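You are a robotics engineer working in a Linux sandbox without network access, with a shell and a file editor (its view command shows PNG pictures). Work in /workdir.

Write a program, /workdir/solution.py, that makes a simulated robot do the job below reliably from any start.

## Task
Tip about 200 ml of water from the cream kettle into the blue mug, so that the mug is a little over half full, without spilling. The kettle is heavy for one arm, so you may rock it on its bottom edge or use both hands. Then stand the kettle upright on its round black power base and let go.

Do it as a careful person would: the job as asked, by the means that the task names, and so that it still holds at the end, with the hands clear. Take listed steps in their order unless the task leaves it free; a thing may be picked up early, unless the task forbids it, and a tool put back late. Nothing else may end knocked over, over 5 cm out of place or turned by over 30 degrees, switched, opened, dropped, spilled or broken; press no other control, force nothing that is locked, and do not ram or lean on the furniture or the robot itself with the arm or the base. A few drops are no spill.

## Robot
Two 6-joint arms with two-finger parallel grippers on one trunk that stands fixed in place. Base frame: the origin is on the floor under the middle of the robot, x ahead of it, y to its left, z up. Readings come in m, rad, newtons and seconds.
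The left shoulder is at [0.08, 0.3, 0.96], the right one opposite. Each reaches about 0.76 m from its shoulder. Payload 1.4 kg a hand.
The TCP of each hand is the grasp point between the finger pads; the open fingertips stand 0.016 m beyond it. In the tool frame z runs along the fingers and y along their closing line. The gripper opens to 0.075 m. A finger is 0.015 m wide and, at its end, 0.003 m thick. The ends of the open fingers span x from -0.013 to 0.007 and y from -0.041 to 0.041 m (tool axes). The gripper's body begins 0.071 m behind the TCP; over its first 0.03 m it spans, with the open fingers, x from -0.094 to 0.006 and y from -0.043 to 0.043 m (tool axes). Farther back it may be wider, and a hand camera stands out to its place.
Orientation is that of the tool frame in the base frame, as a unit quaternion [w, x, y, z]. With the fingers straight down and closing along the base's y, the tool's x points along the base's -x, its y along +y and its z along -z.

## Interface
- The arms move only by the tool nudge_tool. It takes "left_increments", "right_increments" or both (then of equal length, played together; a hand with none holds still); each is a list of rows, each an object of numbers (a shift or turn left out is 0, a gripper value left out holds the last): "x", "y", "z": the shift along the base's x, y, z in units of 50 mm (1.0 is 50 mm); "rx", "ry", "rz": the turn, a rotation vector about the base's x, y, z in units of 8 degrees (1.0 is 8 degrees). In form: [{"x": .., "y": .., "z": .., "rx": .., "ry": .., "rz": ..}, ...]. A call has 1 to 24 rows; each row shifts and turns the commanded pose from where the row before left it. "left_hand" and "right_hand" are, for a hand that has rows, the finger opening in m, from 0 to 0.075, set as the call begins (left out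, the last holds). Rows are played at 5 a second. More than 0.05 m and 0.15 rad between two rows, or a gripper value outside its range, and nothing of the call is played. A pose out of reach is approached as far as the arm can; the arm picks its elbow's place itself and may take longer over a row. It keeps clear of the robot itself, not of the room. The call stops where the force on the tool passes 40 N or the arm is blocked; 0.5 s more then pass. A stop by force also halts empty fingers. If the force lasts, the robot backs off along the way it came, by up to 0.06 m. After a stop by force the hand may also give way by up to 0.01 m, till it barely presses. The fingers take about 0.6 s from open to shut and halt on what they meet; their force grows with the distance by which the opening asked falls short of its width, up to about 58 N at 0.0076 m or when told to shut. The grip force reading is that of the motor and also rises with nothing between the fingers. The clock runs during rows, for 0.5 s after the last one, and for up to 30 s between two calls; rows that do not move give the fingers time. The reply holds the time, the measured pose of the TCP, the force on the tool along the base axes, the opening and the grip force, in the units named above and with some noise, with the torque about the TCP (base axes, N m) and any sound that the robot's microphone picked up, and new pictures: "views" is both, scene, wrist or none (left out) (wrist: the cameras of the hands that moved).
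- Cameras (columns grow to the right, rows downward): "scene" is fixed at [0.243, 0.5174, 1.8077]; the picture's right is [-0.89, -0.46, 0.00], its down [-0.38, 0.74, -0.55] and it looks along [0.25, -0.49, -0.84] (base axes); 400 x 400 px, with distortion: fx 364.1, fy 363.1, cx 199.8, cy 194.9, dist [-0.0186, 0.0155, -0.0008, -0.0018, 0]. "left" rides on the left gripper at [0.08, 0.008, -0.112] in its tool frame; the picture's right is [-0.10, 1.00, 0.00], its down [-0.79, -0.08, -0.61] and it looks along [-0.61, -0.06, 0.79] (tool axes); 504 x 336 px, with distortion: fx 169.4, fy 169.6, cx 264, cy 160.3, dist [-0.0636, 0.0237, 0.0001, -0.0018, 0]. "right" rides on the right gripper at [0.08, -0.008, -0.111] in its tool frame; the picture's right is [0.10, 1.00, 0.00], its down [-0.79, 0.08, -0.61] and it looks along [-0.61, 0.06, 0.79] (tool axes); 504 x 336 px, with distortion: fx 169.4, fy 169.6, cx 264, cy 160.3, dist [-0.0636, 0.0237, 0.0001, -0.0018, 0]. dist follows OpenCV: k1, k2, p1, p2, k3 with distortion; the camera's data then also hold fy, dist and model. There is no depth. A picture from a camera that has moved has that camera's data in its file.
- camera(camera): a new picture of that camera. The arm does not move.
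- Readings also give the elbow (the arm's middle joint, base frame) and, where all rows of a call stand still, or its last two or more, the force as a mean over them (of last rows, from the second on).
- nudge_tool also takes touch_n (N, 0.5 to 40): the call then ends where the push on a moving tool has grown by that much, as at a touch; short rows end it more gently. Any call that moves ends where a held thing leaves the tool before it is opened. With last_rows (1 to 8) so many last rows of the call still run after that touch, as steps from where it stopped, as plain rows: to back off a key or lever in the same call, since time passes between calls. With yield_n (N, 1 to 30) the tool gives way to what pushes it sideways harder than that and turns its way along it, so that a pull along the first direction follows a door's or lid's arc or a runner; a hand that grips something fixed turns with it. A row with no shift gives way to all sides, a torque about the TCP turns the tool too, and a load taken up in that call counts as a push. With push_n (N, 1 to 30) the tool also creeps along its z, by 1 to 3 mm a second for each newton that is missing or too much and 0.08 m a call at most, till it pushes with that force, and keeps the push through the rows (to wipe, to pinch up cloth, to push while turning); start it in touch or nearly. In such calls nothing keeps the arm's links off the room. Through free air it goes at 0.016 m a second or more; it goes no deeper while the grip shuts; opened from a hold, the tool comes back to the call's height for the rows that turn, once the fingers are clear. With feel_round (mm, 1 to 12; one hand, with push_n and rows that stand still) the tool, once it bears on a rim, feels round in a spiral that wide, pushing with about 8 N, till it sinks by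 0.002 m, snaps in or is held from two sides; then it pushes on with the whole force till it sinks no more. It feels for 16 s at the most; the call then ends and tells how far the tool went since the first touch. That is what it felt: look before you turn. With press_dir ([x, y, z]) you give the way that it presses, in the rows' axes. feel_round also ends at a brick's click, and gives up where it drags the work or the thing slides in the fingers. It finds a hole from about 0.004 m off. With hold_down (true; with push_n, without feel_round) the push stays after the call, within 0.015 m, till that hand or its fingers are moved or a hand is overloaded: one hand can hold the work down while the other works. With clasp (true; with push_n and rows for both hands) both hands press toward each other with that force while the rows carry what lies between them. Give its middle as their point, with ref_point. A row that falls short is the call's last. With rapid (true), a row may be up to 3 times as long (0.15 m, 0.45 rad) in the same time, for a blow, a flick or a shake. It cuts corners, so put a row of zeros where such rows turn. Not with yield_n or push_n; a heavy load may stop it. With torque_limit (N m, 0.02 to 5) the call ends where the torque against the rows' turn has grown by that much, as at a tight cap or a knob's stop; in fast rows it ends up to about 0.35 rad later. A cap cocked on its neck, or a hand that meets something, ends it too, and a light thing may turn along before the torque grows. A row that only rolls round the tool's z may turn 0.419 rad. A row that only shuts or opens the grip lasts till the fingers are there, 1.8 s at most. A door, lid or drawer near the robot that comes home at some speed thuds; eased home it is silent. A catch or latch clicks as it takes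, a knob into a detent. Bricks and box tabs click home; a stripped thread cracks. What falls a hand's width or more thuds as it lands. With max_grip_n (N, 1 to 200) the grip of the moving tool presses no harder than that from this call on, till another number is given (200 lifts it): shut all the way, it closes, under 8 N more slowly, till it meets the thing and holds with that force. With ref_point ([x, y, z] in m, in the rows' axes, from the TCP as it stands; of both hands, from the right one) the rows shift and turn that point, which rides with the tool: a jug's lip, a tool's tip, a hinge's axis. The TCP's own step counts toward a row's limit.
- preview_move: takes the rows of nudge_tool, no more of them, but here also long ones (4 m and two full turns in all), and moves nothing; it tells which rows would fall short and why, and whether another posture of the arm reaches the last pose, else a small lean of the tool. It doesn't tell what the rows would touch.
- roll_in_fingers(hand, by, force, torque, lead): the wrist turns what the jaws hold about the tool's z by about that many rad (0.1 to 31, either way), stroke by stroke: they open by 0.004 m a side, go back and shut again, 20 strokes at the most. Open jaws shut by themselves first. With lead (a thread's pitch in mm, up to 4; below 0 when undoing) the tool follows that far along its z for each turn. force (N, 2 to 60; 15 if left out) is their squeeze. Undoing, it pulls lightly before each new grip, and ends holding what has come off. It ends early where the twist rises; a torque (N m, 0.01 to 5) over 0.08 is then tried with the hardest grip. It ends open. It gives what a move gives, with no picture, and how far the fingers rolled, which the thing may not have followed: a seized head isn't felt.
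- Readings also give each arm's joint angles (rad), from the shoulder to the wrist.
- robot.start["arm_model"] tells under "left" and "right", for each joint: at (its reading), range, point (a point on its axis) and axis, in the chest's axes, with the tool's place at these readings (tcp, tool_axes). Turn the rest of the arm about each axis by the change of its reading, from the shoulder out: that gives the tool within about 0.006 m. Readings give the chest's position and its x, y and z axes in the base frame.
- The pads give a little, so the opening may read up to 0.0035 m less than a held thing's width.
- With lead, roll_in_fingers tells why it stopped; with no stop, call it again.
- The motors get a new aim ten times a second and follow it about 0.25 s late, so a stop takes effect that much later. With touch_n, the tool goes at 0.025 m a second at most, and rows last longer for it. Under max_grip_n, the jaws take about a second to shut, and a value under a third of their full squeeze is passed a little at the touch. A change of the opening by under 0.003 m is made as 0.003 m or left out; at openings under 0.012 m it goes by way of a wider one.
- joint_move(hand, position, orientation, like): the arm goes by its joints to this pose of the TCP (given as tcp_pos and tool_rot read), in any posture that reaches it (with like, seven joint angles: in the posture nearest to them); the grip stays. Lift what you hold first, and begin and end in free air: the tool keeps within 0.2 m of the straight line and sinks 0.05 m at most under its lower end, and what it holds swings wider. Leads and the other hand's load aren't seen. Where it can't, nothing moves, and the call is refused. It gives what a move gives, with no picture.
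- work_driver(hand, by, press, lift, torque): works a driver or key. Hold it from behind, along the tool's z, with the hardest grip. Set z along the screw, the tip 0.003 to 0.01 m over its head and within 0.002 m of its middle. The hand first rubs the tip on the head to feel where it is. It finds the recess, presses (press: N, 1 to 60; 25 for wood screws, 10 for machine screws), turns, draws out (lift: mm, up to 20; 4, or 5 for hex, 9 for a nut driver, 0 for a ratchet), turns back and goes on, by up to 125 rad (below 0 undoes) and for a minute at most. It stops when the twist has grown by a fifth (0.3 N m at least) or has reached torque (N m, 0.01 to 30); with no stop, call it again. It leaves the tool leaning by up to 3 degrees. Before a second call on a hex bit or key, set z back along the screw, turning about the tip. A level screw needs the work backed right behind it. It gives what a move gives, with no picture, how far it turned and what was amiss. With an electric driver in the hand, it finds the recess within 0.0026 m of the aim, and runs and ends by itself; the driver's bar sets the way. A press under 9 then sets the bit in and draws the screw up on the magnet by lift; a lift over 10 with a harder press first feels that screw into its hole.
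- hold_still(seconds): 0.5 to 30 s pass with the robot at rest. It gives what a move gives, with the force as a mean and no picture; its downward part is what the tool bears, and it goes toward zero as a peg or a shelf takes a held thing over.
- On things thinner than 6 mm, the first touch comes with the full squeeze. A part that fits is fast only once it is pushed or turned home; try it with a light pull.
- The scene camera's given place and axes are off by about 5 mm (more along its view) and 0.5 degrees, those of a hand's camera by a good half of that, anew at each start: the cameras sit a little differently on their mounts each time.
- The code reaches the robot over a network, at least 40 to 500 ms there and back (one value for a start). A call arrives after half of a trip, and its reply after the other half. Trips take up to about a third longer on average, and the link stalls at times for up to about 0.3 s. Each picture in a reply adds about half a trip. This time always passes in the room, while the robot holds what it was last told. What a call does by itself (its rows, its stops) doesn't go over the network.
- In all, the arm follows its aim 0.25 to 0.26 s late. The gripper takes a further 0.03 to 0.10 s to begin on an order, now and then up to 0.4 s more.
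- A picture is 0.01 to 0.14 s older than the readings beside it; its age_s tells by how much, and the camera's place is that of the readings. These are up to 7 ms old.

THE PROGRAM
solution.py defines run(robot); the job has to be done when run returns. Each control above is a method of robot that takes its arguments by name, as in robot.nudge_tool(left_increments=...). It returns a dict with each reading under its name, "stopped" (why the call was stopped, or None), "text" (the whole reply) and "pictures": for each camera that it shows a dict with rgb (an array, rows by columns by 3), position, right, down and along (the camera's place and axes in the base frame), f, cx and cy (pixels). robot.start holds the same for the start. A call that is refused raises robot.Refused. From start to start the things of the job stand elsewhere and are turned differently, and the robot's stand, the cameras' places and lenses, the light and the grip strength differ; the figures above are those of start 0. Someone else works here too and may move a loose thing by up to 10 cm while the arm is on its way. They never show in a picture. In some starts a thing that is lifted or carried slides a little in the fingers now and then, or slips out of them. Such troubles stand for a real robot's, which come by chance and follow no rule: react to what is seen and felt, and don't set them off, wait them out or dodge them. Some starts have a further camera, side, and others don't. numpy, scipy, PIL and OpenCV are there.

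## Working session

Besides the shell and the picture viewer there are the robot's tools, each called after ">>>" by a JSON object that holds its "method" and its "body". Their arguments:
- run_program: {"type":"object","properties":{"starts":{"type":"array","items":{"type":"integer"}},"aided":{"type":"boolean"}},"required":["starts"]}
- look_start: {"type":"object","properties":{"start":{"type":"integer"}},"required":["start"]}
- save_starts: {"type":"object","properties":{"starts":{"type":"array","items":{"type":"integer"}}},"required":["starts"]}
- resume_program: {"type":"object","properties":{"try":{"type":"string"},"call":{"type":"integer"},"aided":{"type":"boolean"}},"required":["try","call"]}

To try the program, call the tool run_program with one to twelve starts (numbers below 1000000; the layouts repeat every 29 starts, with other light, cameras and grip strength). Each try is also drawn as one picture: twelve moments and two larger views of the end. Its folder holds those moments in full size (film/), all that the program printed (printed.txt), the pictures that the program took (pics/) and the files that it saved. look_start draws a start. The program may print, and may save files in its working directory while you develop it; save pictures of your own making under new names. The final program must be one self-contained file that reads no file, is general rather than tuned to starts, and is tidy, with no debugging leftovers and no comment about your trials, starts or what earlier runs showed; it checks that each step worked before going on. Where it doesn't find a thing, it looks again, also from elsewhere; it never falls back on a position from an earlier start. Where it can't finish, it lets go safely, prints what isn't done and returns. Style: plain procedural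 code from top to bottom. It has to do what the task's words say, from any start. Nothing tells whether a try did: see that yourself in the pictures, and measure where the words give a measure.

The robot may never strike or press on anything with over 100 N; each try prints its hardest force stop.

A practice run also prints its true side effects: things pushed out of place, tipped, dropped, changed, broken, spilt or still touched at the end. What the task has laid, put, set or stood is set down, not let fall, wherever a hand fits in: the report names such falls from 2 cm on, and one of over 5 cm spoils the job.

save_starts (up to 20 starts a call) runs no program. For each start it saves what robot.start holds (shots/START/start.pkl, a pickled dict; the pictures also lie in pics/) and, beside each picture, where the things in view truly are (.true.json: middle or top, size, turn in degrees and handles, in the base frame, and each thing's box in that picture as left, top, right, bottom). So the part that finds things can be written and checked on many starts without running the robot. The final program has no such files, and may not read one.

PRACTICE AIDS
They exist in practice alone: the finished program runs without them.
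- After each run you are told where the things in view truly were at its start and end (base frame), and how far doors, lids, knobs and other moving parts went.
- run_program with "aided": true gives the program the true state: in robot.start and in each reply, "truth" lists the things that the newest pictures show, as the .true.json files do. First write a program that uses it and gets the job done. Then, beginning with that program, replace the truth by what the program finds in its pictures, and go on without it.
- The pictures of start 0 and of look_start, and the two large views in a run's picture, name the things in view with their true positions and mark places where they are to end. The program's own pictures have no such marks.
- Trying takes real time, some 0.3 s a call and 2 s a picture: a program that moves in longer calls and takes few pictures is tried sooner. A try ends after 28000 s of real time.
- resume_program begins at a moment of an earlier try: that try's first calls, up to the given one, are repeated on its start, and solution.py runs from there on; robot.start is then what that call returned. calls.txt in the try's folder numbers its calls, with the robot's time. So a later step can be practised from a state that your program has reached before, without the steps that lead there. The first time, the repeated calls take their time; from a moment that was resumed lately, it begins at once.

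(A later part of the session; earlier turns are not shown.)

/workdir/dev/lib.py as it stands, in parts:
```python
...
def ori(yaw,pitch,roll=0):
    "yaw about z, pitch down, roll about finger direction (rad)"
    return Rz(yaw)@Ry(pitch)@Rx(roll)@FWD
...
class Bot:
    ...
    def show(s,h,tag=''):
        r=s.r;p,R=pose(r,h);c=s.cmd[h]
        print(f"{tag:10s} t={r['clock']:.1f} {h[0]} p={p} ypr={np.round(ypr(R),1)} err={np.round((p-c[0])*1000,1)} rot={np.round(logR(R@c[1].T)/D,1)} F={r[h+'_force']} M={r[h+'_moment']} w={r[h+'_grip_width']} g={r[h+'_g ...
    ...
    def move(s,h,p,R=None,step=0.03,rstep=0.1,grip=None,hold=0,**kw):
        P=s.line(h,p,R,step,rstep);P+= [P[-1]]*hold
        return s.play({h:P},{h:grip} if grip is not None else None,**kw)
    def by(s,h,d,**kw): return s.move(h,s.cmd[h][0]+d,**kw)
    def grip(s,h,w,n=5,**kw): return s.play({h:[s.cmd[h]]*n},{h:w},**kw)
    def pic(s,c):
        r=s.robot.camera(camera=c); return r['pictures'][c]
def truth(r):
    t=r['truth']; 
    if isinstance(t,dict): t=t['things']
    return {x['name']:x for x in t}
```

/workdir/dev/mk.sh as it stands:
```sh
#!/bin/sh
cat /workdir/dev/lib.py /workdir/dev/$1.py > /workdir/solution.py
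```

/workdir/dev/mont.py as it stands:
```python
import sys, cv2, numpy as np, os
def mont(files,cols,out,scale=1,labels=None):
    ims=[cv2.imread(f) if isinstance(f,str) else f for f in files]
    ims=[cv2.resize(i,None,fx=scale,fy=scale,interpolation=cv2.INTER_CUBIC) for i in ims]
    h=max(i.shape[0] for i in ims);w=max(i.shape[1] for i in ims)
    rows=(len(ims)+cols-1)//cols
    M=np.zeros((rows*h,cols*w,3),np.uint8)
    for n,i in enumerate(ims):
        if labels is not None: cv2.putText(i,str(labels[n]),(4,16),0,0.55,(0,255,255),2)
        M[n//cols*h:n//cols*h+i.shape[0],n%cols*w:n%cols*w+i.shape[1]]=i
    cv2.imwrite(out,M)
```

```bash
cd /workdir; ls runs runs/003_start23 runs/003_start23/pics runs/003_start23/film; head -c 6000 runs/003_start23/printed.txt; cat runs/003_start23/calls.txt | head -20
```

```text
runs:
003_start23

runs/003_start23:
calls.txt
film
film.png
pics
printed.txt
solution.py

runs/003_start23/film:
00_0s.png
01_5s.png
02_5s.png
03_8s.png
04_11s.png
05_11s.png
06_19s.png
07_19s.png
08_21s.png
09_27s.png
10_27s.png
11_29s.png

runs/003_start23/pics:
000_left.json
000_left.png
000_right.json
000_right.png
000_scene.json
000_scene.png
000_side.json
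000_side.png
006_right.json
006_right.png
006_scene.json
006_scene.png
009_right.json
009_right.png
009_scene.json
009_scene.png
010_side.json
010_side.png
013_left.json
013_left.png
013_scene.json
013_scene.png
014_side.json
014_side.png
016_left.json
016_left.png
016_scene.json
016_scene.png
017_side.json
017_side.png
dict_keys(['stopped', 'text', 'clock', 'left_tcp_pos', 'left_tool_rot', 'left_force', 'left_moment', 'left_grip_width', 'left_gripper_force', 'left_joint angles', 'left_elbow', 'right_tcp_pos', 'right_tool_rot', 'right_force', 'right_moment', 'right_grip_width', 'right_gripper_force', 'right_joint angles', 'right_elbow', 'chest position', 'chest axes', 'truth', 'pictures', 'arm_model'])
[{'name': 'kettle', 'centre': [0.76, -0.063, 0.974], 'size': [0.219, 0.156, 0.196], 'yaw': -90.0, 'tilt': 0, 'foot_top_z': [0.876, 1.072], 'handles': [[0.76, -0.157, 0.989]]}, {'name': 'mug', 'centre': [0.434, -0.008, 0.907], 'size': [0.116, 0.078, 0.095], 'yaw': -174.0, 'tilt': 0, 'foot_top_z': [0.
start      t=0.0 r p=[ 0.2369 -0.4633  1.0347] ypr=[-90.1  89.4 -89.9] err=[0. 0. 0.] rot=[0. 0. 0.] F=[-0.1, 0.4, 0.1] M=[0.0, 0.0, -0.02] w=0.075 g=0.0 q=[-36.2   1.3  90.8  87.5  -0.5 -36. ] 
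clock: 2.4
left_tcp_pos: [0.3062, 0.3004, 1.0335]
left_tool_rot: [0.003, -0.002, 1.0, -0.004]
left_force: [0.9, 0.6, 0.0]
left_moment: [-0.02, 0.01, -0.03]
left_grip_width: 0.075
left_gripper_force: 0.0
left_joint angles: [-0.007, 0.082, 0.0, 1.525, 1.527, 1.564, -0.003]
left_elbow: [0.1021, 0.3001, 1.2232]
right_tcp_pos: [0.3975, -0.3006, 1.1444]
right_tool_rot: [0.373, -0.001, 0.928, 0.001]
right_force: [0.1, -0.9, -2.6]
right_moment: [-0.01, 0.13, 0.12]
right_grip_width: 0.075
right_gripper_force: 0.0
right_joint angles: [-0.003, -0.134, 0.0, 1.419, 1.093, 1.566, -0.003]
right_elbow: [0.0452, -0.3001, 1.2218]
right joints allow a turn about the tool's z of: [2.094, -2.094]
chest position: [-0.0, -0.0001, 0.9601]
chest axes: [[1.0, 0.0, 0.0], [0.0, 1.0, 0.0], [0.0, 0.0, 1.0]]
dict_keys(['stopped', 'text', 'clock', 'left_tcp_pos', 'left_tool_rot', 'left_force', 'left_moment', 'left_grip_width', 'left_gripper_force', 'left_joint angles', 'left_elbow', 'right_tcp_pos', 'right_tool_rot', 'right_force', 'right_moment', 'right_grip_width', 'right_gripper_force', 'right_joint angles', 'right_elbow', "right joints allow a turn about the tool's z of", 'chest position', 'chest axes', 'truth', 'pictures'])
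           t=2.4 r p=[ 0.3975 -0.3006  1.1444] ypr=[ 0.2 46.2  0.1] err=[-2.5 -0.6 -5.6] rot=[0.1 1.2 0.1] F=[0.1, -0.9, -2.6] M=[-0.01, 0.13, 0.12] w=0.075 g=0.0 q=[-0.2 -7.7 81.3 62.6  0.3 -0.2] 
still      t=3.3 r p=[ 0.3975 -0.3004  1.1445] ypr=[ 0.2 46.2  0.1] err=[-2.5 -0.4 -5.5] rot=[0.1 1.2 0.1] F=[-0.8, -1.1, -2.3] M=[0.0, 0.06, 0.04] w=0.075 g=0.0 q=[-0.2 -7.7 81.3 62.6  0.3 -0.2] 
still      t=4.3 r p=[ 0.3975 -0.3004  1.1446] ypr=[ 0.2 46.2  0.1] err=[-2.5 -0.4 -5.4] rot=[0.1 1.2 0.1] F=[-1.1, -0.6, -1.6] M=[-0.01, 0.06, 0.07] w=0.075 g=0.1 q=[-0.2 -7.7 81.3 62.6  0.3 -0.2] 
still      t=5.3 r p=[ 0.3975 -0.3004  1.1447] ypr=[ 0.2 46.2  0.1] err=[-2.5 -0.4 -5.3] rot=[0.1 1.2 0.1] F=[-1.2, -1.0, -1.9] M=[-0.01, 0.02, 0.08] w=0.075 g=0.1 q=[-0.2 -7.7 81.3 62.6  0.3 -0.2] 
           t=7.7 r p=[ 0.5503 -0.1725  1.1262] ypr=[ 9.9 -0.4  0.3] err=[ 0.3 -2.5  6.2] rot=[ 0.4 -0.4 -0.1] F=[-0.7, -0.3, 2.6] M=[0.05, 0.09, -0.01] w=0.075 g=0.0 q=[ 16.8   0.1 116.4 -27.   -6.9   0.2] 
still      t=8.7 r p=[ 0.5502 -0.1725  1.1261] ypr=[ 9.9 -0.4  0.3] err=[ 0.2 -2.5  6.1] rot=[ 0.4 -0.4 -0.1] F=[0.1, -0.7, 1.6] M=[0.01, 0.06, -0.01] w=0.075 g=0.1 q=[ 16.8   0.1 116.4 -26.9  -6.9   0.2] 
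still      t=9.7 r p=[ 0.5502 -0.1725  1.126 ] ypr=[ 9.9 -0.4  0.3] err=[ 0.2 -2.5  6. ] rot=[ 0.4 -0.4 -0.1] F=[-0.5, -0.9, 2.9] M=[0.03, 0.06, -0.01] w=0.075 g=0.0 q=[ 16.8   0.1 116.4 -26.9  -6.9   0.2] 
           t=11.1 r p=[ 0.6168 -0.1599  1.0483] ypr=[5.1 0.5 0.3] err=[-3.2 -2.9 -1.7] rot=[0.2 0.5 0.1] F=[-6.2, -2.0, 1.1] M=[-0.01, 0.16, 0.04] w=0.075 g=0.1 q=[ 17.7  20.3 110.1 -40.  -12.6   0.3] 
{'stopped': None, 'text': 'right hand would fall short: row 1 (row 1: the arm is stretched; short by 0.018 m and 0.0 rad; no clear posture reaches the last pose from here)', 'right hand would fall short': 'row 1 (row 1: the arm is stretched; short by 0.018 m and 0.0 rad; no clear posture reaches the last pose from here)', 'truth': [{'name': 'kettle', 'centre': [0.76, -0.063, 0.974], 'size': [0.219, 0.156, 0.196], 'yaw': -90.0, 'tilt': 0, 'foot_top_z': [0.876, 1.072], 'handles': [[0.76, -0.157, 0.989]]}, {'name': 'mug', 'centre': [0.434, -0.008, 0.907], 'size': [0.116, 0.078, 0.095], 'yaw': -174.0, 'tilt': 0, 'foot_top_z': [0.86, 0.955], 'handles': [[0.381, -0.014, 0.915]]}, {'name': 'kettle base', 'centre': [0.76, -0.032, 0.871], 'size': [0.179, 0.179, 0.023], 'yaw': -90.0, 'tilt': 0, 'foot_top_z': [0.86, 0.883]}, {'name': 'metronome rod', 'centre': [0.641, -0.28, 0.99], 'moves': 'turns', 'axis': [1.0, 0.0, 0.0], 'pivot': [0.642, -0.28, 0.9], 'now': -0.0, 'shut_open': [-30.0, 30.0]}, {'name': 'kettle switch', 'centre': [0.663, -0.087, 0.898], 'handles': [[0.659, -0.09, 0.902]], 'moves': 'turns', 'axis': [0.5, -0.87, 0.0], 'pivot': [0.697, -0.068, 0.898], 'now': 0.0, 'shut_open': [0.0, 14.0]}, {'name': 'metronome run knob', 'centre': [0.622, -0.25, 0.896], 'handles': [[0.622, -0.25, 0.897]], 'moves': 'turns', 'axis': [0.0, 0.0, -1.0], 'pivot': [0.622, -0.25, 0.89], 'now':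 0.0, 'shut_open': [0.0, 90.0]}, {'name': 'metronome', 'centre': [0.678, -0.28, 0.965], 'size': [0.11, 0.155, 0.21], 'yaw': -90.0, 'tilt': 0, 'foot_top_z': [0.86, 1.07]}, {'name': 'kettle lid', 'centre': [0.761, -0.035, 1.075], 'handles': [[0.76, -0.019, 1.098]], 'moves': 'turns', 'axis': [1.0, 0.0, 0.0], 'pivot': [0.76, -0.094, 1.075], 'now': -0.0, 'shut_open': [0.0, 82.0]}, {'name': 'metronome tempo knob', 'centre': [0.622, -0.31, 0.896], 'handles': [[0.622, -0.31, 0.897]], 'moves': 'turns', 'axis': [0.0, 0.0, -1.0], 'pivot': [0.622, -0.31, 0.89], 'now': 135.0, 'shut_open': [0.0, 270.0]}, {'name': 'bench tuner', 'centre': [0.56, -0.3, 0.87], 'size': [0.13, 0.06, 0.02], 'yaw': -90.0, 'tilt': 0, 'foot_top_z': [0.86, 0.88]}, {'name': 'bench tuner power key', 'centre': [0.564, -0.346, 0.882], 'handles': [[0.564, -0.346, 0.885]], 'moves': 'slides', 'axis': [0.0, 0.0, -1.0], 'now'1 2.4 s nudge_tool
2 3.3 s nudge_tool
3 4.3 s nudge_tool
4 5.3 s nudge_tool
5 7.7 s nudge_tool
6 8.7 s nudge_tool
7 9.7 s nudge_tool
8 11.1 s nudge_tool
9 11.3 s camera
10 11.4 s preview_move
11 14.2 s nudge_tool
12 18.6 s nudge_tool
13 18.8 s camera
14 20.2 s nudge_tool
15 21.0 s nudge_tool
16 21.2 s camera
17 22.0 s nudge_tool
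18 22.8 s nudge_tool
19 23.6 s nudge_tool
20 24.4 s nudge_tool
```

View /workdir/runs/003_start23/film.png

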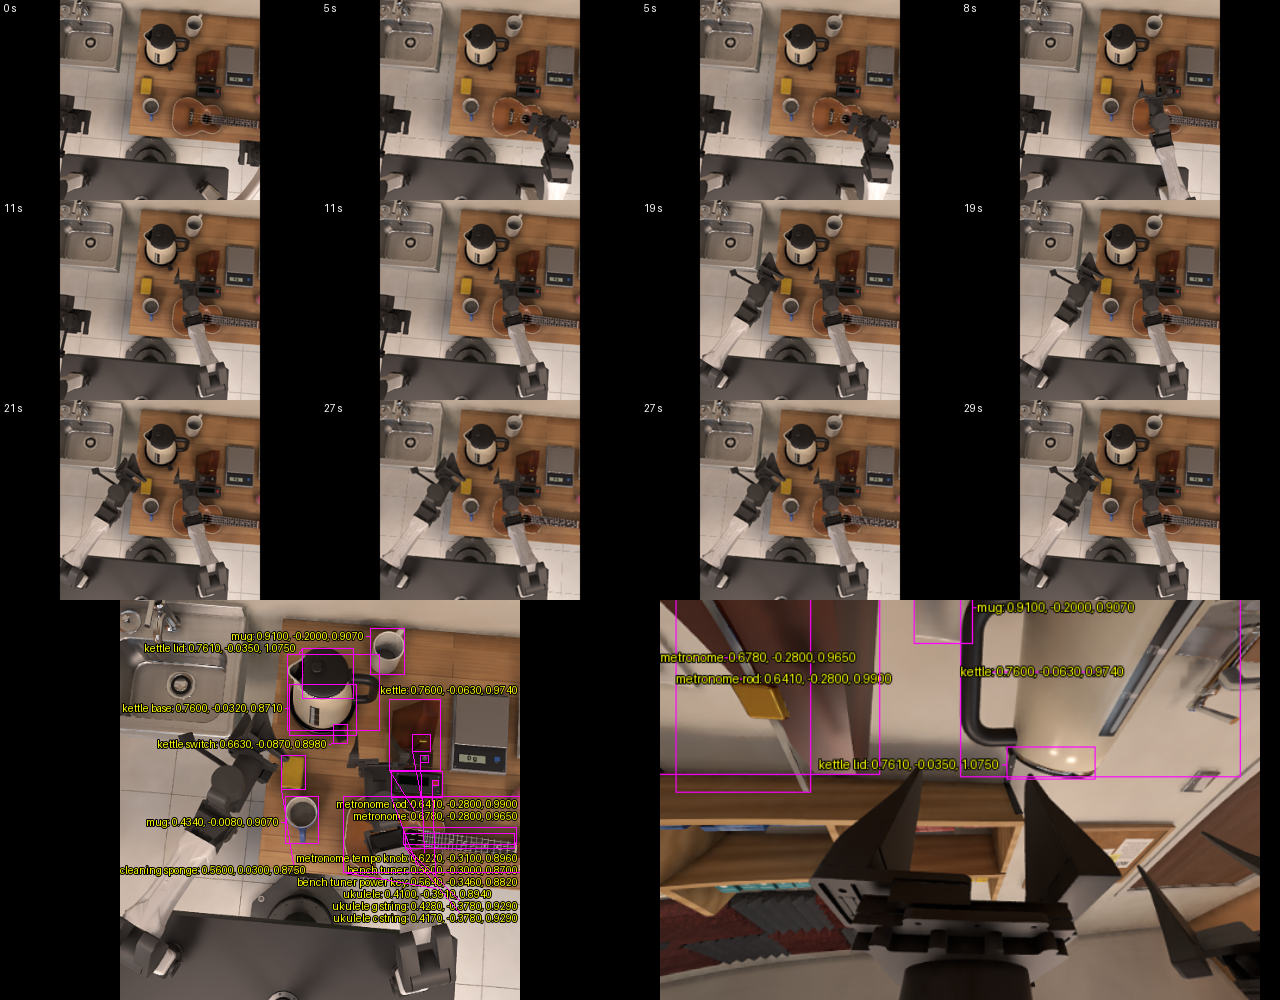

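```bash
cd /workdir; cat > dev/m.py <<'E'
import sys,glob,os,cv2
sys.path.insert(0,'/workdir/dev')
from mont import mont
# usage: m.py out cols scale files...
out,cols,scale=sys.argv[1],int(sys.argv[2]),float(sys.argv[3]);fs=sys.argv[4:]
mont(fs,cols,f'/workdir/view/{out}.png',scale,[os.path.basename(f)[:-4] for f in fs])
E
P=runs/003_start23/pics; python3 dev/m.py a 2 1.4 $P/006_right.png $P/009_right.png $P/010_side.png $P/013_left.png $P/014_side.png $P/017_side.png
```

```text
(no output)
```

View /workdir/view/a.png

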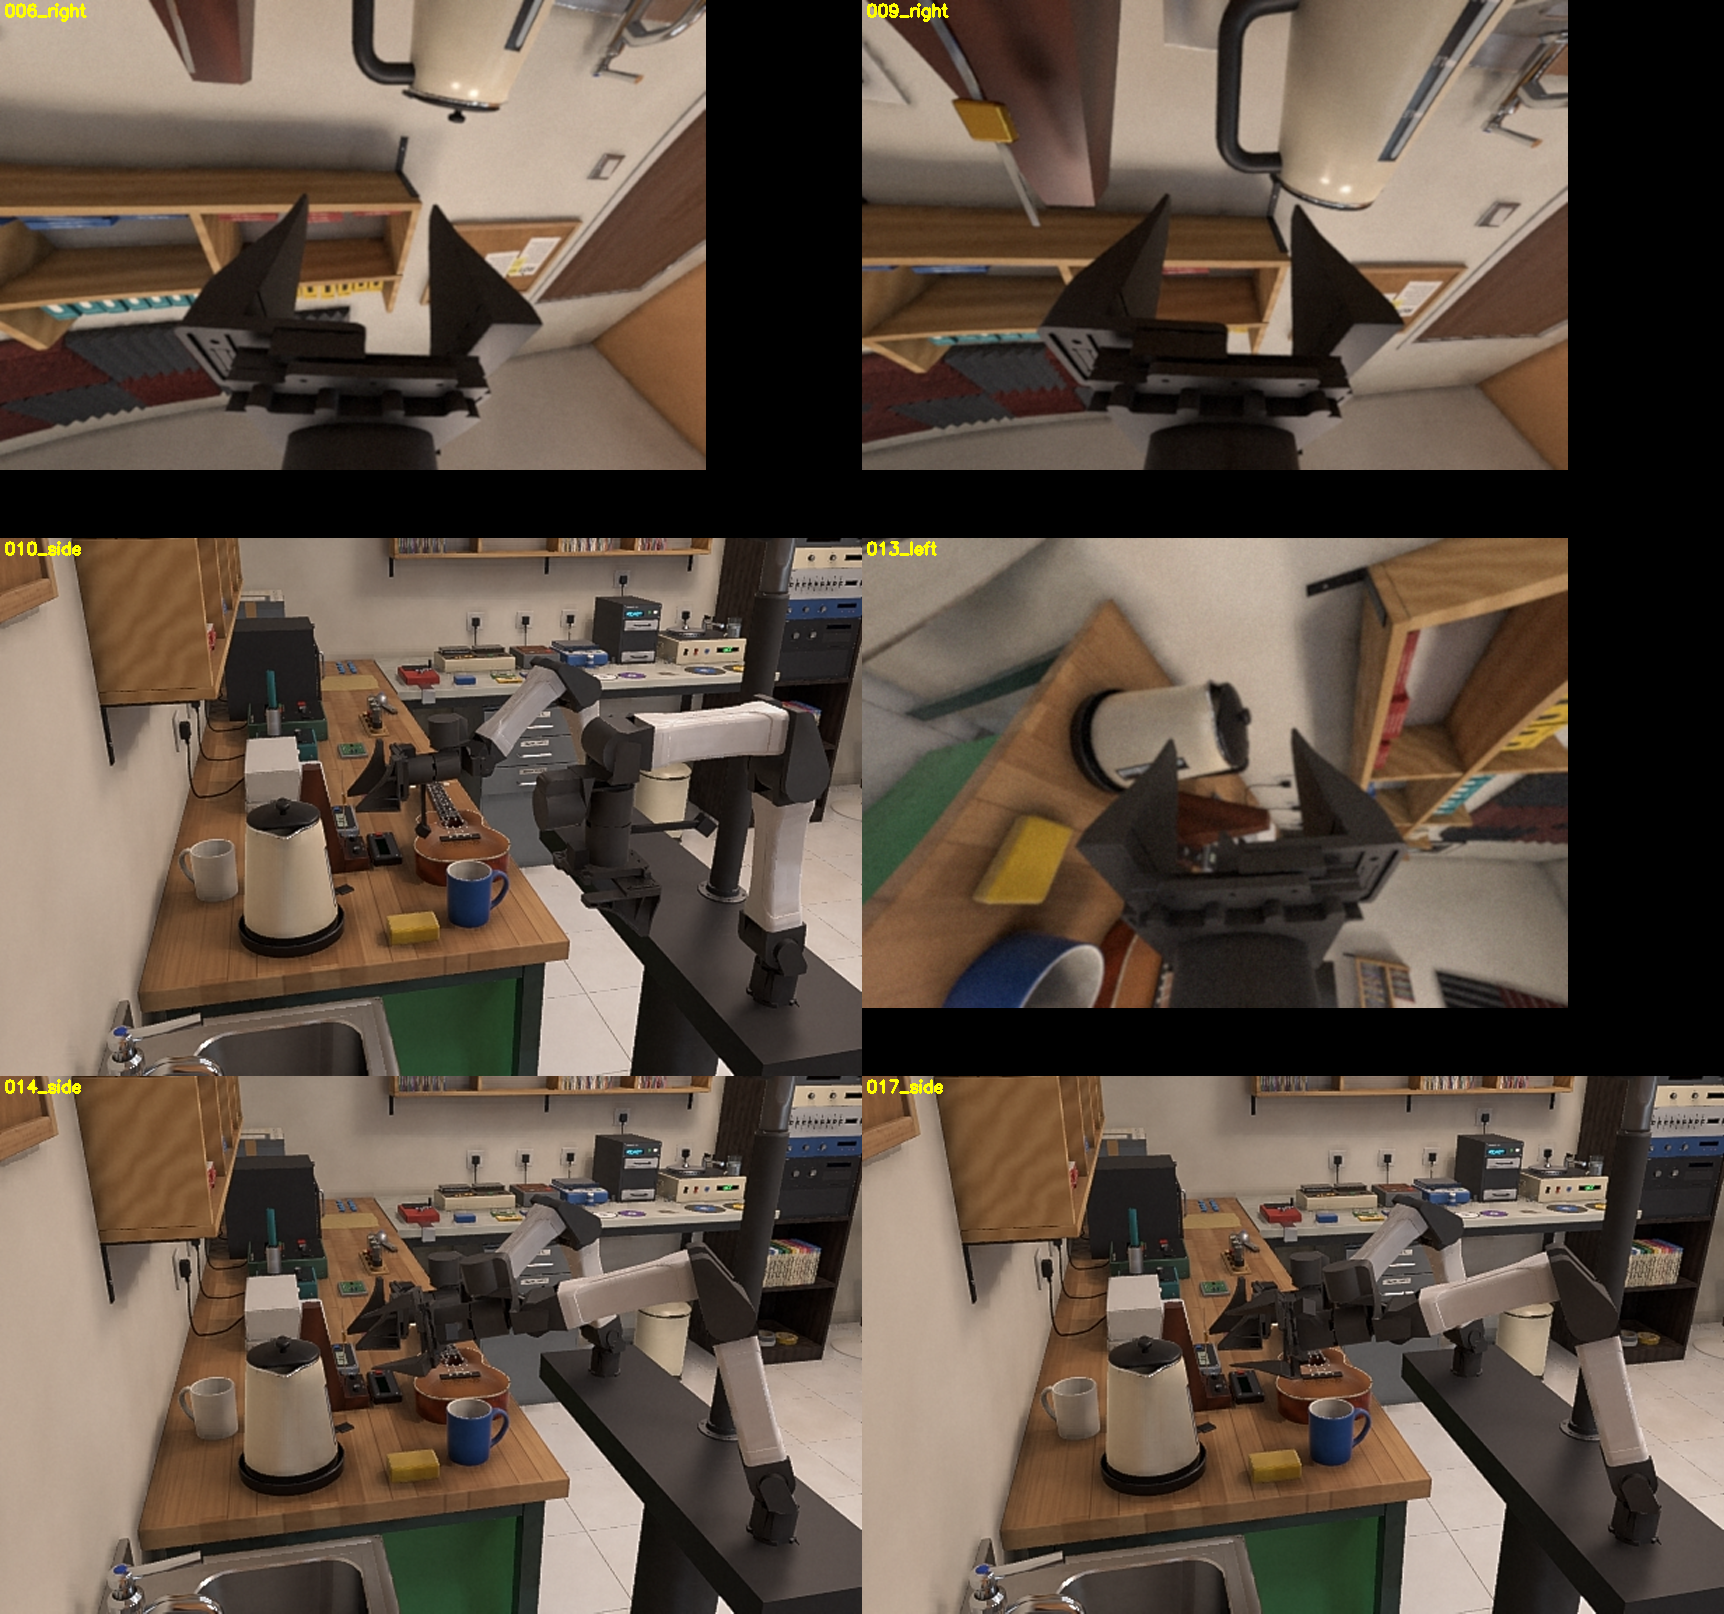

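```bash
cd /workdir; cat >> dev/lib.py <<'E'
def kstate(r):
    T={x['name']:x for x in r['truth']}
    s=''
    k=T.get('kettle')
    if k: s+=f"   K c={k['centre']} yaw={k['yaw']} tilt={k['tilt']} z={k['foot_top_z']} h={k['handles'][0]}"
    b=T.get('kettle base')
    if b: s+=f" B={b['centre']} {b['yaw']} {b['tilt']}"
    for n in('kettle lid','kettle switch'):
        if n in T: s+=f" {n[7:]}={T[n]['now']}"
    extra={a:v for a,v in (k or {}).items() if a not in('name','centre','size','yaw','tilt','foot_top_z','handles')}
    print(s,extra or '')
E
cat > dev/e2.py <<'E'
def run(robot):
    b=Bot(robot); h='right'
    T=truth(robot.start); H=np.array(T['kettle']['handles'][0]); H[2]=1.02
    b.move(h,[0.40,-0.30,1.15],ori(0,45*D))
    b.move(h,[0.55,-0.17,1.12],ori(3*D,0))
    b.move(h,H+[-0.06,-0.003,0],ori(3*D,0),grip=0.05,views='wrist'); b.show(h)
    b.move(h,H+[0.015,0,0],step=0.01,views='both'); b.show(h);kstate(b.r)
    b.grip(h,0.0,n=6,views='both'); b.show(h);kstate(b.r)
    for k in range(10):
        b.by(h,[0,0,0.01],step=0.005,hold=2); b.show(h,'up');kstate(b.r)
        if k%3==0: b.pic('side'); b.pic('right'); r=robot.camera(camera='scene'); kstate(r)
    r=robot.hold_still(seconds=3); b.r=r; b.show(h,'hold');kstate(r)
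E
dev/mk.sh e2
```

```text
(no output)
```

>>> {"method": "run_program", "body": {"starts": [23], "aided": true}}

```text
start 23: the program ran to its end; ended at 32 s after 28 calls; force stops 0; side effects: kettle is still touched; picture: runs/004_start23/film.png
truly, at the start (base frame, m): kettle middle [0.76, -0.063, 0.974], turned -90.0 degrees; mug middle [0.434, -0.008, 0.907], turned -174.0 degrees; kettle base middle [0.76, -0.032, 0.871], turned -90.0 degrees; ukulele a string middle [0.394, -0.377, 0.929], slid to -0.0 (shut 0.0, open 0.003); ukulele e string middle [0.405, -0.377, 0.929], slid to -0.0 (shut 0.0, open 0.003); ukulele a peg middle [0.362, -0.577, 0.898], turned to 0.0 degrees (shut -180.0, open 180.0); ukulele c string middle [0.417, -0.378, 0.929], slid to -0.0 (shut 0.0, open 0.003); ukulele g string middle [0.428, -0.378, 0.929], slid to -0.0 (shut 0.0, open 0.003); ukulele e peg middle [0.36, -0.613, 0.898], turned to 0.0 degrees (shut -180.0, open 180.0); ukulele g peg middle [0.446, -0.58, 0.898], turned to -0.0 degrees (shut -180.0, open 180.0); ukulele middle [0.41, -0.391, 0.894], turned 178.0 degrees; foam windscreen middle [0.54, -0.58, 0.889]; hand microphone middle [0.39, -0.779, 0.884], turned 95.0 degrees; bench tuner power key middle [0.564, -0.346, 0.882], slid to -0.0 (shut 0.0, open 0.002); bench tuner middle [0.56, -0.3, 0.87], turned -90.0 degrees; cleaning sponge middle [0.56, 0.03, 0.875]
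truly, at the end (base frame, m): kettle middle [0.767, -0.066, 0.983], turned -90.0 degrees; mug middle [0.434, -0.008, 0.907], turned -174.0 degrees; kettle base middle [0.76, -0.032, 0.871], turned -90.0 degrees; kettle lid middle [0.78, -0.035, 1.082], turned to -0.0 degrees (shut 0.0, open 82.0); kettle switch middle [0.661, -0.091, 0.921], turned to 0.0 degrees (shut 0.0, open 14.0); metronome middle [0.678, -0.28, 0.965], turned -90.0 degrees; mug middle [0.91, -0.2, 0.907], turned -30.0 degrees; metronome rod middle [0.641, -0.28, 0.99], turned to -0.0 degrees (shut -30.0, open 30.0); metronome run knob middle [0.622, -0.25, 0.896], turned to 0.0 degrees (shut 0.0, open 90.0); metronome tempo knob middle [0.622, -0.31, 0.896], turned to 135.0 degrees (shut 0.0, open 270.0); bench tuner middle [0.56, -0.3, 0.87], turned -90.0 degrees; bench tuner power key middle [0.564, -0.346, 0.882], slid to -0.0 (shut 0.0, open 0.002); cleaning sponge middle [0.56, 0.03, 0.875]; parts scale pan middle [0.74, -0.46, 0.887], slid to 0.0 (shut 0.0, open 0.002); parts scale middle [0.71, -0.46, 0.871], turned -90.0 degrees; string packet middle [0.915, -0.34, 1.328], turned -89.0 degrees
truly, parts that move: ukulele a string slides from 0 (shut) to 3 (open) mm: -0 at the start, -0 to -0 on the way, -0 at the end; ukulele e string slides from 0 (shut) to 3 (open) mm: -0 at the start, -0 to -0 on the way, -0 at the end; ukulele a peg turns from -180 (shut) to 180 (open) degrees: 0 at the start, 0 to 0 on the way, 0 at the end; ukulele c string slides from 0 (shut) to 3 (open) mm: -0 at the start, -0 to -0 on the way, -0 at the end; ukulele g string slides from 0 (shut) to 3 (open) mm: -0 at the start, -0 to -0 on the way, -0 at the end; ukulele e peg turns from -180 (shut) to 180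 (open) degrees: 0 at the start, 0 to 0 on the way, 0 at the end; ukulele g peg turns from -180 (shut) to 180 (open) degrees: -0 at the start, -0 to -0 on the way, -0 at the end; bench tuner power key slides from 0 (shut) to 2 (open) mm: -0 at the start, -0 to -0 on the way, -0 at the end
, -0.156, 0.991] B=[0.76, -0.032, 0.871] -90.0 0 lid=-0.0 switch=0.0 
up         t=21.1 r p=[ 0.7707 -0.1547  1.0237] ypr=[ 3.9  7.3 -3.3] err=[ -4.3   2.3 -56.3] rot=[-3.8  7.   1.1] F=[-10.4, -1.3, -7.1] M=[-0.31, -0.66, 0.13] w=0.0227 g=59.3 q=[ 14.   57.5  47.1  -7.2 -10.1  -2. ] 
   K c=[0.768, -0.063, 0.977] yaw=-90.0 tilt=3 z=[0.875, 1.079] h=[0.769, -0.157, 0.993] B=[0.76, -0.032, 0.871] -90.0 0 lid=-0.0 switch=0.0 
up         t=22.7 r p=[ 0.7714 -0.1549  1.0261] ypr=[ 3.7  8.5 -3.5] err=[ -3.6   2.1 -63.9] rot=[-4.   8.3  1. ] F=[-4.9, -0.7, -6.1] M=[-0.4, -0.7, -0.02] w=0.0227 g=59.3 q=[ 14.   58.5  43.6  -3.5 -10.2  -2. ] 
   K c=[0.768, -0.064, 0.979] yaw=-90.0 tilt=4 z=[0.875, 1.082] h=[0.769, -0.157, 0.995] B=[0.76, -0.032, 0.871] -90.0 0 lid=-0.0 switch=0.0 
   K c=[0.768, -0.064, 0.979] yaw=-90.0 tilt=4 z=[0.875, 1.082] h=[0.769, -0.157, 0.995] B=[0.76, -0.032, 0.871] -90.0 0 lid=-0.0 switch=0.0 
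up         t=24.6 r p=[ 0.7713 -0.1555  1.0281] ypr=[ 3.5  9.5 -3.9] err=[ -3.7   1.5 -71.9] rot=[-4.4  9.3  0.8] F=[-10.6, -1.2, -9.8] M=[-0.39, -0.73, -0.01] w=0.0227 g=59.1 q=[ 14.   59.2  40.9  -0.5 -10.4  -2. ] 
   K c=[0.767, -0.064, 0.98] yaw=-90.0 tilt=5 z=[0.875, 1.086] h=[0.769, -0.158, 0.996] B=[0.76, -0.032, 0.871] -90.0 0 lid=-0.0 switch=0.0 
up         t=26.2 r p=[ 0.7716 -0.1559  1.0304] ypr=[ 3.4 10.6 -4.1] err=[ -3.4   1.1 -79.6] rot=[-4.7 10.3  0.7] F=[-9.7, -2.6, -9.5] M=[-0.35, -0.67, -0.04] w=0.0227 g=58.5 q=[ 14.   60.6  36.6   3.6 -10.5  -2.1] 
   K c=[0.767, -0.065, 0.982] yaw=-90.0 tilt=6 z=[0.874, 1.089] h=[0.768, -0.158, 0.999] B=[0.76, -0.032, 0.871] -90.0 0 lid=-0.0 switch=-0.0 
up         t=27.8 r p=[ 0.7722 -0.1561  1.033 ] ypr=[ 3.1 11.9 -4.3] err=[ -2.8   0.9 -87. ] rot=[-4.9 11.6  0.5] F=[-10.5, -2.1, -9.6] M=[-0.4, -0.71, -0.05] w=0.0227 g=58.5 q=[ 14.   62.9  30.5   8.7 -10.6  -2.1] 
   K c=[0.767, -0.066, 0.983] yaw=-90.0 tilt=7 z=[0.873, 1.093] h=[0.768, -0.159, 1.001] B=[0.76, -0.032, 0.871] -90.0 0 lid=-0.0 switch=0.0 
   K c=[0.767, -0.066, 0.983] yaw=-90.0 tilt=7 z=[0.873, 1.093] h=[0.768, -0.159, 1.001] B=[0.76, -0.032, 0.871] -90.0 0 lid=-0.0 switch=0.0 
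hold       t=31.7 r p=[ 0.7722 -0.1562  1.033 ] ypr=[ 3.1 11.9 -4.3] err=[ -2.8   0.8 -87. ] rot=[-4.9 11.6  0.5] F=[-9.3, -2.2, -9.3] M=[-0.42, -0.65, 0.01] w=0.0227 g=58.9 q=[ 14.   62.9  30.4   8.8 -10.6  -2.1] 
   K c=[0.767, -0.066, 0.983] yaw=-90.0 tilt=7 z=[0.873, 1.093] h=[0.768, -0.159, 1.001] B=[0.76, -0.032, 0.871] -90.0 0 lid=-0.0 switch=0.0
```

```bash
cd /workdir; R=$(ls -d runs/* | tail -1); cat $R/printed.txt; P=$R/pics; ls $P/*.png; python3 dev/m.py a 3 1 $P/*_right.png $P/*_side.png
```

```text
           t=6.5 r p=[ 0.6973 -0.1598  1.0234] ypr=[ 2.9 -0.3  0.3] err=[-2.7  0.2  3.4] rot=[ 0.3 -0.2 -0.1] F=[-9.9, -2.2, 0.8] M=[0.03, 0.04, -0.04] w=0.05 g=0.0 q=[ 15.6  38.4  88.9 -37.6 -12.7   0.3] 
           t=8.7 r p=[ 0.7731 -0.1555  1.0219] ypr=[ 3.1 -0.3  0.3] err=[-1.9  1.5  1.9] rot=[ 0.3 -0.2  0.1] F=[-14.8, -3.3, -0.9] M=[0.06, -0.15, -0.02] w=0.05 g=0.0 q=[ 13.9  56.5  56.5 -23.3 -10.8   0.2] 
   K c=[0.764, -0.064, 0.974] yaw=-87.0 tilt=0 z=[0.876, 1.072] h=[0.769, -0.157, 0.989] B=[0.76, -0.032, 0.871] -90.0 0 lid=-0.0 switch=0.0 
           t=10.8 r p=[ 0.7722 -0.1558  1.0177] ypr=[ 3.8  1.1 -2.5] err=[-2.8  1.2 -2.3] rot=[-2.5  1.   0.8] F=[-8.3, -1.3, -1.3] M=[-0.49, -0.27, 0.01] w=0.0225 g=59.1 q=[ 13.9  56.5  56.2 -21.6 -10.2  -2.3] 
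   K c=[0.767, -0.064, 0.974] yaw=-88.0 tilt=1 z=[0.875, 1.074] h=[0.771, -0.158, 0.989] B=[0.76, -0.032, 0.871] -90.0 0 lid=-0.0 switch=0.0 
up         t=12.5 r p=[ 0.772  -0.1553  1.0184] ypr=[ 3.8  1.6 -2.6] err=[ -3.    1.7 -11.6] rot=[-2.7  1.5  0.8] F=[-11.6, -2.2, -2.4] M=[-0.43, -0.62, 0.05] w=0.0225 g=58.6 q=[ 13.9  56.5  55.5 -20.4 -10.1  -2.3] 
   K c=[0.768, -0.064, 0.974] yaw=-88.0 tilt=1 z=[0.875, 1.074] h=[0.771, -0.157, 0.989] B=[0.76, -0.032, 0.871] -90.0 0 lid=-0.0 switch=0.0 
   K c=[0.768, -0.064, 0.974] yaw=-88.0 tilt=1 z=[0.875, 1.074] h=[0.771, -0.157, 0.989] B=[0.76, -0.032, 0.871] -90.0 0 lid=-0.0 switch=0.0 
up         t=14.4 r p=[ 0.7714 -0.1552  1.0194] ypr=[ 3.9  2.6 -2.7] err=[ -3.6   1.8 -20.6] rot=[-2.9  2.4  1. ] F=[-10.2, -2.9, -5.1] M=[-0.4, -0.71, 0.07] w=0.0225 g=58.5 q=[ 13.9  56.5  54.5 -18.3 -10.   -2.3] 
   K c=[0.768, -0.063, 0.974] yaw=-88.0 tilt=1 z=[0.875, 1.074] h=[0.77, -0.157, 0.989] B=[0.76, -0.032, 0.871] -90.0 0 lid=-0.0 switch=0.0 
up         t=16.0 r p=[ 0.7715 -0.1544  1.0202] ypr=[ 4.   3.8 -3. ] err=[ -3.5   2.6 -29.8] rot=[-3.2  3.6  1.1] F=[-6.4, -0.1, -4.2] M=[-0.35, -0.73, 0.05] w=0.0225 g=59.1 q=[ 14.   56.7  52.6 -15.3 -10.   -2.3] 
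   K c=[0.768, -0.063, 0.975] yaw=-89.0 tilt=1 z=[0.875, 1.074] h=[0.77, -0.156, 0.99] B=[0.76, -0.032, 0.871] -90.0 0 lid=-0.0 switch=0.0 
up         t=17.6 r p=[ 0.7712 -0.1543  1.0208] ypr=[ 3.8  5.1 -3. ] err=[ -3.8   2.7 -39.2] rot=[-3.3  4.9  1. ] F=[-10.6, -1.4, -5.8] M=[-0.37, -0.76, -0.03] w=0.0225 g=58.5 q=[ 14.   56.9  50.9 -12.6 -10.   -2.1] 
   K c=[0.768, -0.062, 0.975] yaw=-89.0 tilt=1 z=[0.875, 1.075] h=[0.77, -0.156, 0.99] B=[0.76, -0.032, 0.871] -90.0 0 lid=-0.0 switch=0.0 
   K c=[0.768, -0.062, 0.975] yaw=-89.0 tilt=1 z=[0.875, 1.075] h=[0.77, -0.156, 0.99] B=[0.76, -0.032, 0.871] -90.0 0 lid=-0.0 switch=0.0 
up         t=19.5 r p=[ 0.771  -0.1544  1.0219] ypr=[ 3.8  6.  -3.1] err=[ -4.    2.6 -48.1] rot=[-3.5  5.8  1. ] F=[-5.8, -0.4, -5.0] M=[-0.27, -0.71, 0.07] w=0.0227 g=58.9 q=[ 14.   57.2  49.2 -10.2 -10.   -2. ] 
   K c=[0.769, -0.063, 0.976] yaw=-89.0 tilt=2 z=[0.876, 1.076] h=[0.77, -0.156, 0.991] B=[0.76, -0.032, 0.871] -90.0 0 lid=-0.0 switch=0.0 
up         t=21.1 r p=[ 0.7707 -0.1547  1.0237] ypr=[ 3.9  7.3 -3.3] err=[ -4.3   2.3 -56.3] rot=[-3.8  7.   1.1] F=[-10.4, -1.3, -7.1] M=[-0.31, -0.66, 0.13] w=0.0227 g=59.3 q=[ 14.   57.5  47.1  -7.2 -10.1  -2. ] 
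   K c=[0.768, -0.063, 0.977] yaw=-90.0 tilt=3 z=[0.875, 1.079] h=[0.769, -0.157, 0.993] B=[0.76, -0.032, 0.871] -90.0 0 lid=-0.0 switch=0.0 
up         t=22.7 r p=[ 0.7714 -0.1549  1.0261] ypr=[ 3.7  8.5 -3.5] err=[ -3.6   2.1 -63.9] rot=[-4.   8.3  1. ] F=[-4.9, -0.7, -6.1] M=[-0.4, -0.7, -0.02] w=0.0227 g=59.3 q=[ 14.   58.5  43.6  -3.5 -10.2  -2. ] 
   K c=[0.768, -0.064, 0.979] yaw=-90.0 tilt=4 z=[0.875, 1.082] h=[0.769, -0.157, 0.995] B=[0.76, -0.032, 0.871] -90.0 0 lid=-0.0 switch=0.0 
   K c=[0.768, -0.064, 0.979] yaw=-90.0 tilt=4 z=[0.875, 1.082] h=[0.769, -0.157, 0.995] B=[0.76, -0.032, 0.871] -90.0 0 lid=-0.0 switch=0.0 
up         t=24.6 r p=[ 0.7713 -0.1555  1.0281] ypr=[ 3.5  9.5 -3.9] err=[ -3.7   1.5 -71.9] rot=[-4.4  9.3  0.8] F=[-10.6, -1.2, -9.8] M=[-0.39, -0.73, -0.01] w=0.0227 g=59.1 q=[ 14.   59.2  40.9  -0.5 -10.4  -2. ] 
   K c=[0.767, -0.064, 0.98] yaw=-90.0 tilt=5 z=[0.875, 1.086] h=[0.769, -0.158, 0.996] B=[0.76, -0.032, 0.871] -90.0 0 lid=-0.0 switch=0.0 
up         t=26.2 r p=[ 0.7716 -0.1559  1.0304] ypr=[ 3.4 10.6 -4.1] err=[ -3.4   1.1 -79.6] rot=[-4.7 10.3  0.7] F=[-9.7, -2.6, -9.5] M=[-0.35, -0.67, -0.04] w=0.0227 g=58.5 q=[ 14.   60.6  36.6   3.6 -10.5  -2.1] 
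   K c=[0.767, -0.065, 0.982] yaw=-90.0 tilt=6 z=[0.874, 1.089] h=[0.768, -0.158, 0.999] B=[0.76, -0.032, 0.871] -90.0 0 lid=-0.0 switch=-0.0 
up         t=27.8 r p=[ 0.7722 -0.1561  1.033 ] ypr=[ 3.1 11.9 -4.3] err=[ -2.8   0.9 -87. ] rot=[-4.9 11.6  0.5] F=[-10.5, -2.1, -9.6] M=[-0.4, -0.71, -0.05] w=0.0227 g=58.5 q=[ 14.   62.9  30.5   8.7 -10.6  -2.1] 
   K c=[0.767, -0.066, 0.983] yaw=-90.0 tilt=7 z=[0.873, 1.093] h=[0.768, -0.159, 1.001] B=[0.76, -0.032, 0.871] -90.0 0 lid=-0.0 switch=0.0 
   K c=[0.767, -0.066, 0.983] yaw=-90.0 tilt=7 z=[0.873, 1.093] h=[0.768, -0.159, 1.001] B=[0.76, -0.032, 0.871] -90.0 0 lid=-0.0 switch=0.0 
hold       t=31.7 r p=[ 0.7722 -0.1562  1.033 ] ypr=[ 3.1 11.9 -4.3] err=[ -2.8   0.8 -87. ] rot=[-4.9 11.6  0.5] F=[-9.3, -2.2, -9.3] M=[-0.42, -0.65, 0.01] w=0.0227 g=58.9 q=[ 14.   62.9  30.4   8.8 -10.6  -2.1] 
   K c=[0.767, -0.066, 0.983] yaw=-90.0 tilt=7 z=[0.873, 1.093] h=[0.768, -0.159, 1.001] B=[0.76, -0.032, 0.871] -90.0 0 lid=-0.0 switch=0.0 
runs/004_start23/pics/000_left.png
runs/004_start23/pics/000_right.png
runs/004_start23/pics/000_scene.png
runs/004_start23/pics/000_side.png
runs/004_start23/pics/003_right.png
runs/004_start23/pics/005_right.png
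runs/004_start23/pics/005_scene.png
runs/004_start23/pics/006_right.png
runs/004_start23/pics/006_scene.png
runs/004_start23/pics/008_side.png
runs/004_start23/pics/009_right.png
runs/004_start23/pics/010_scene.png
runs/004_start23/pics/014_side.png
runs/004_start23/pics/015_right.png
runs/004_start23/pics/016_scene.png
runs/004_start23/pics/020_side.png
runs/004_start23/pics/021_right.png
runs/004_start23/pics/022_scene.png
runs/004_start23/pics/026_side.png
runs/004_start23/pics/027_right.png
runs/004_start23/pics/028_scene.png
```

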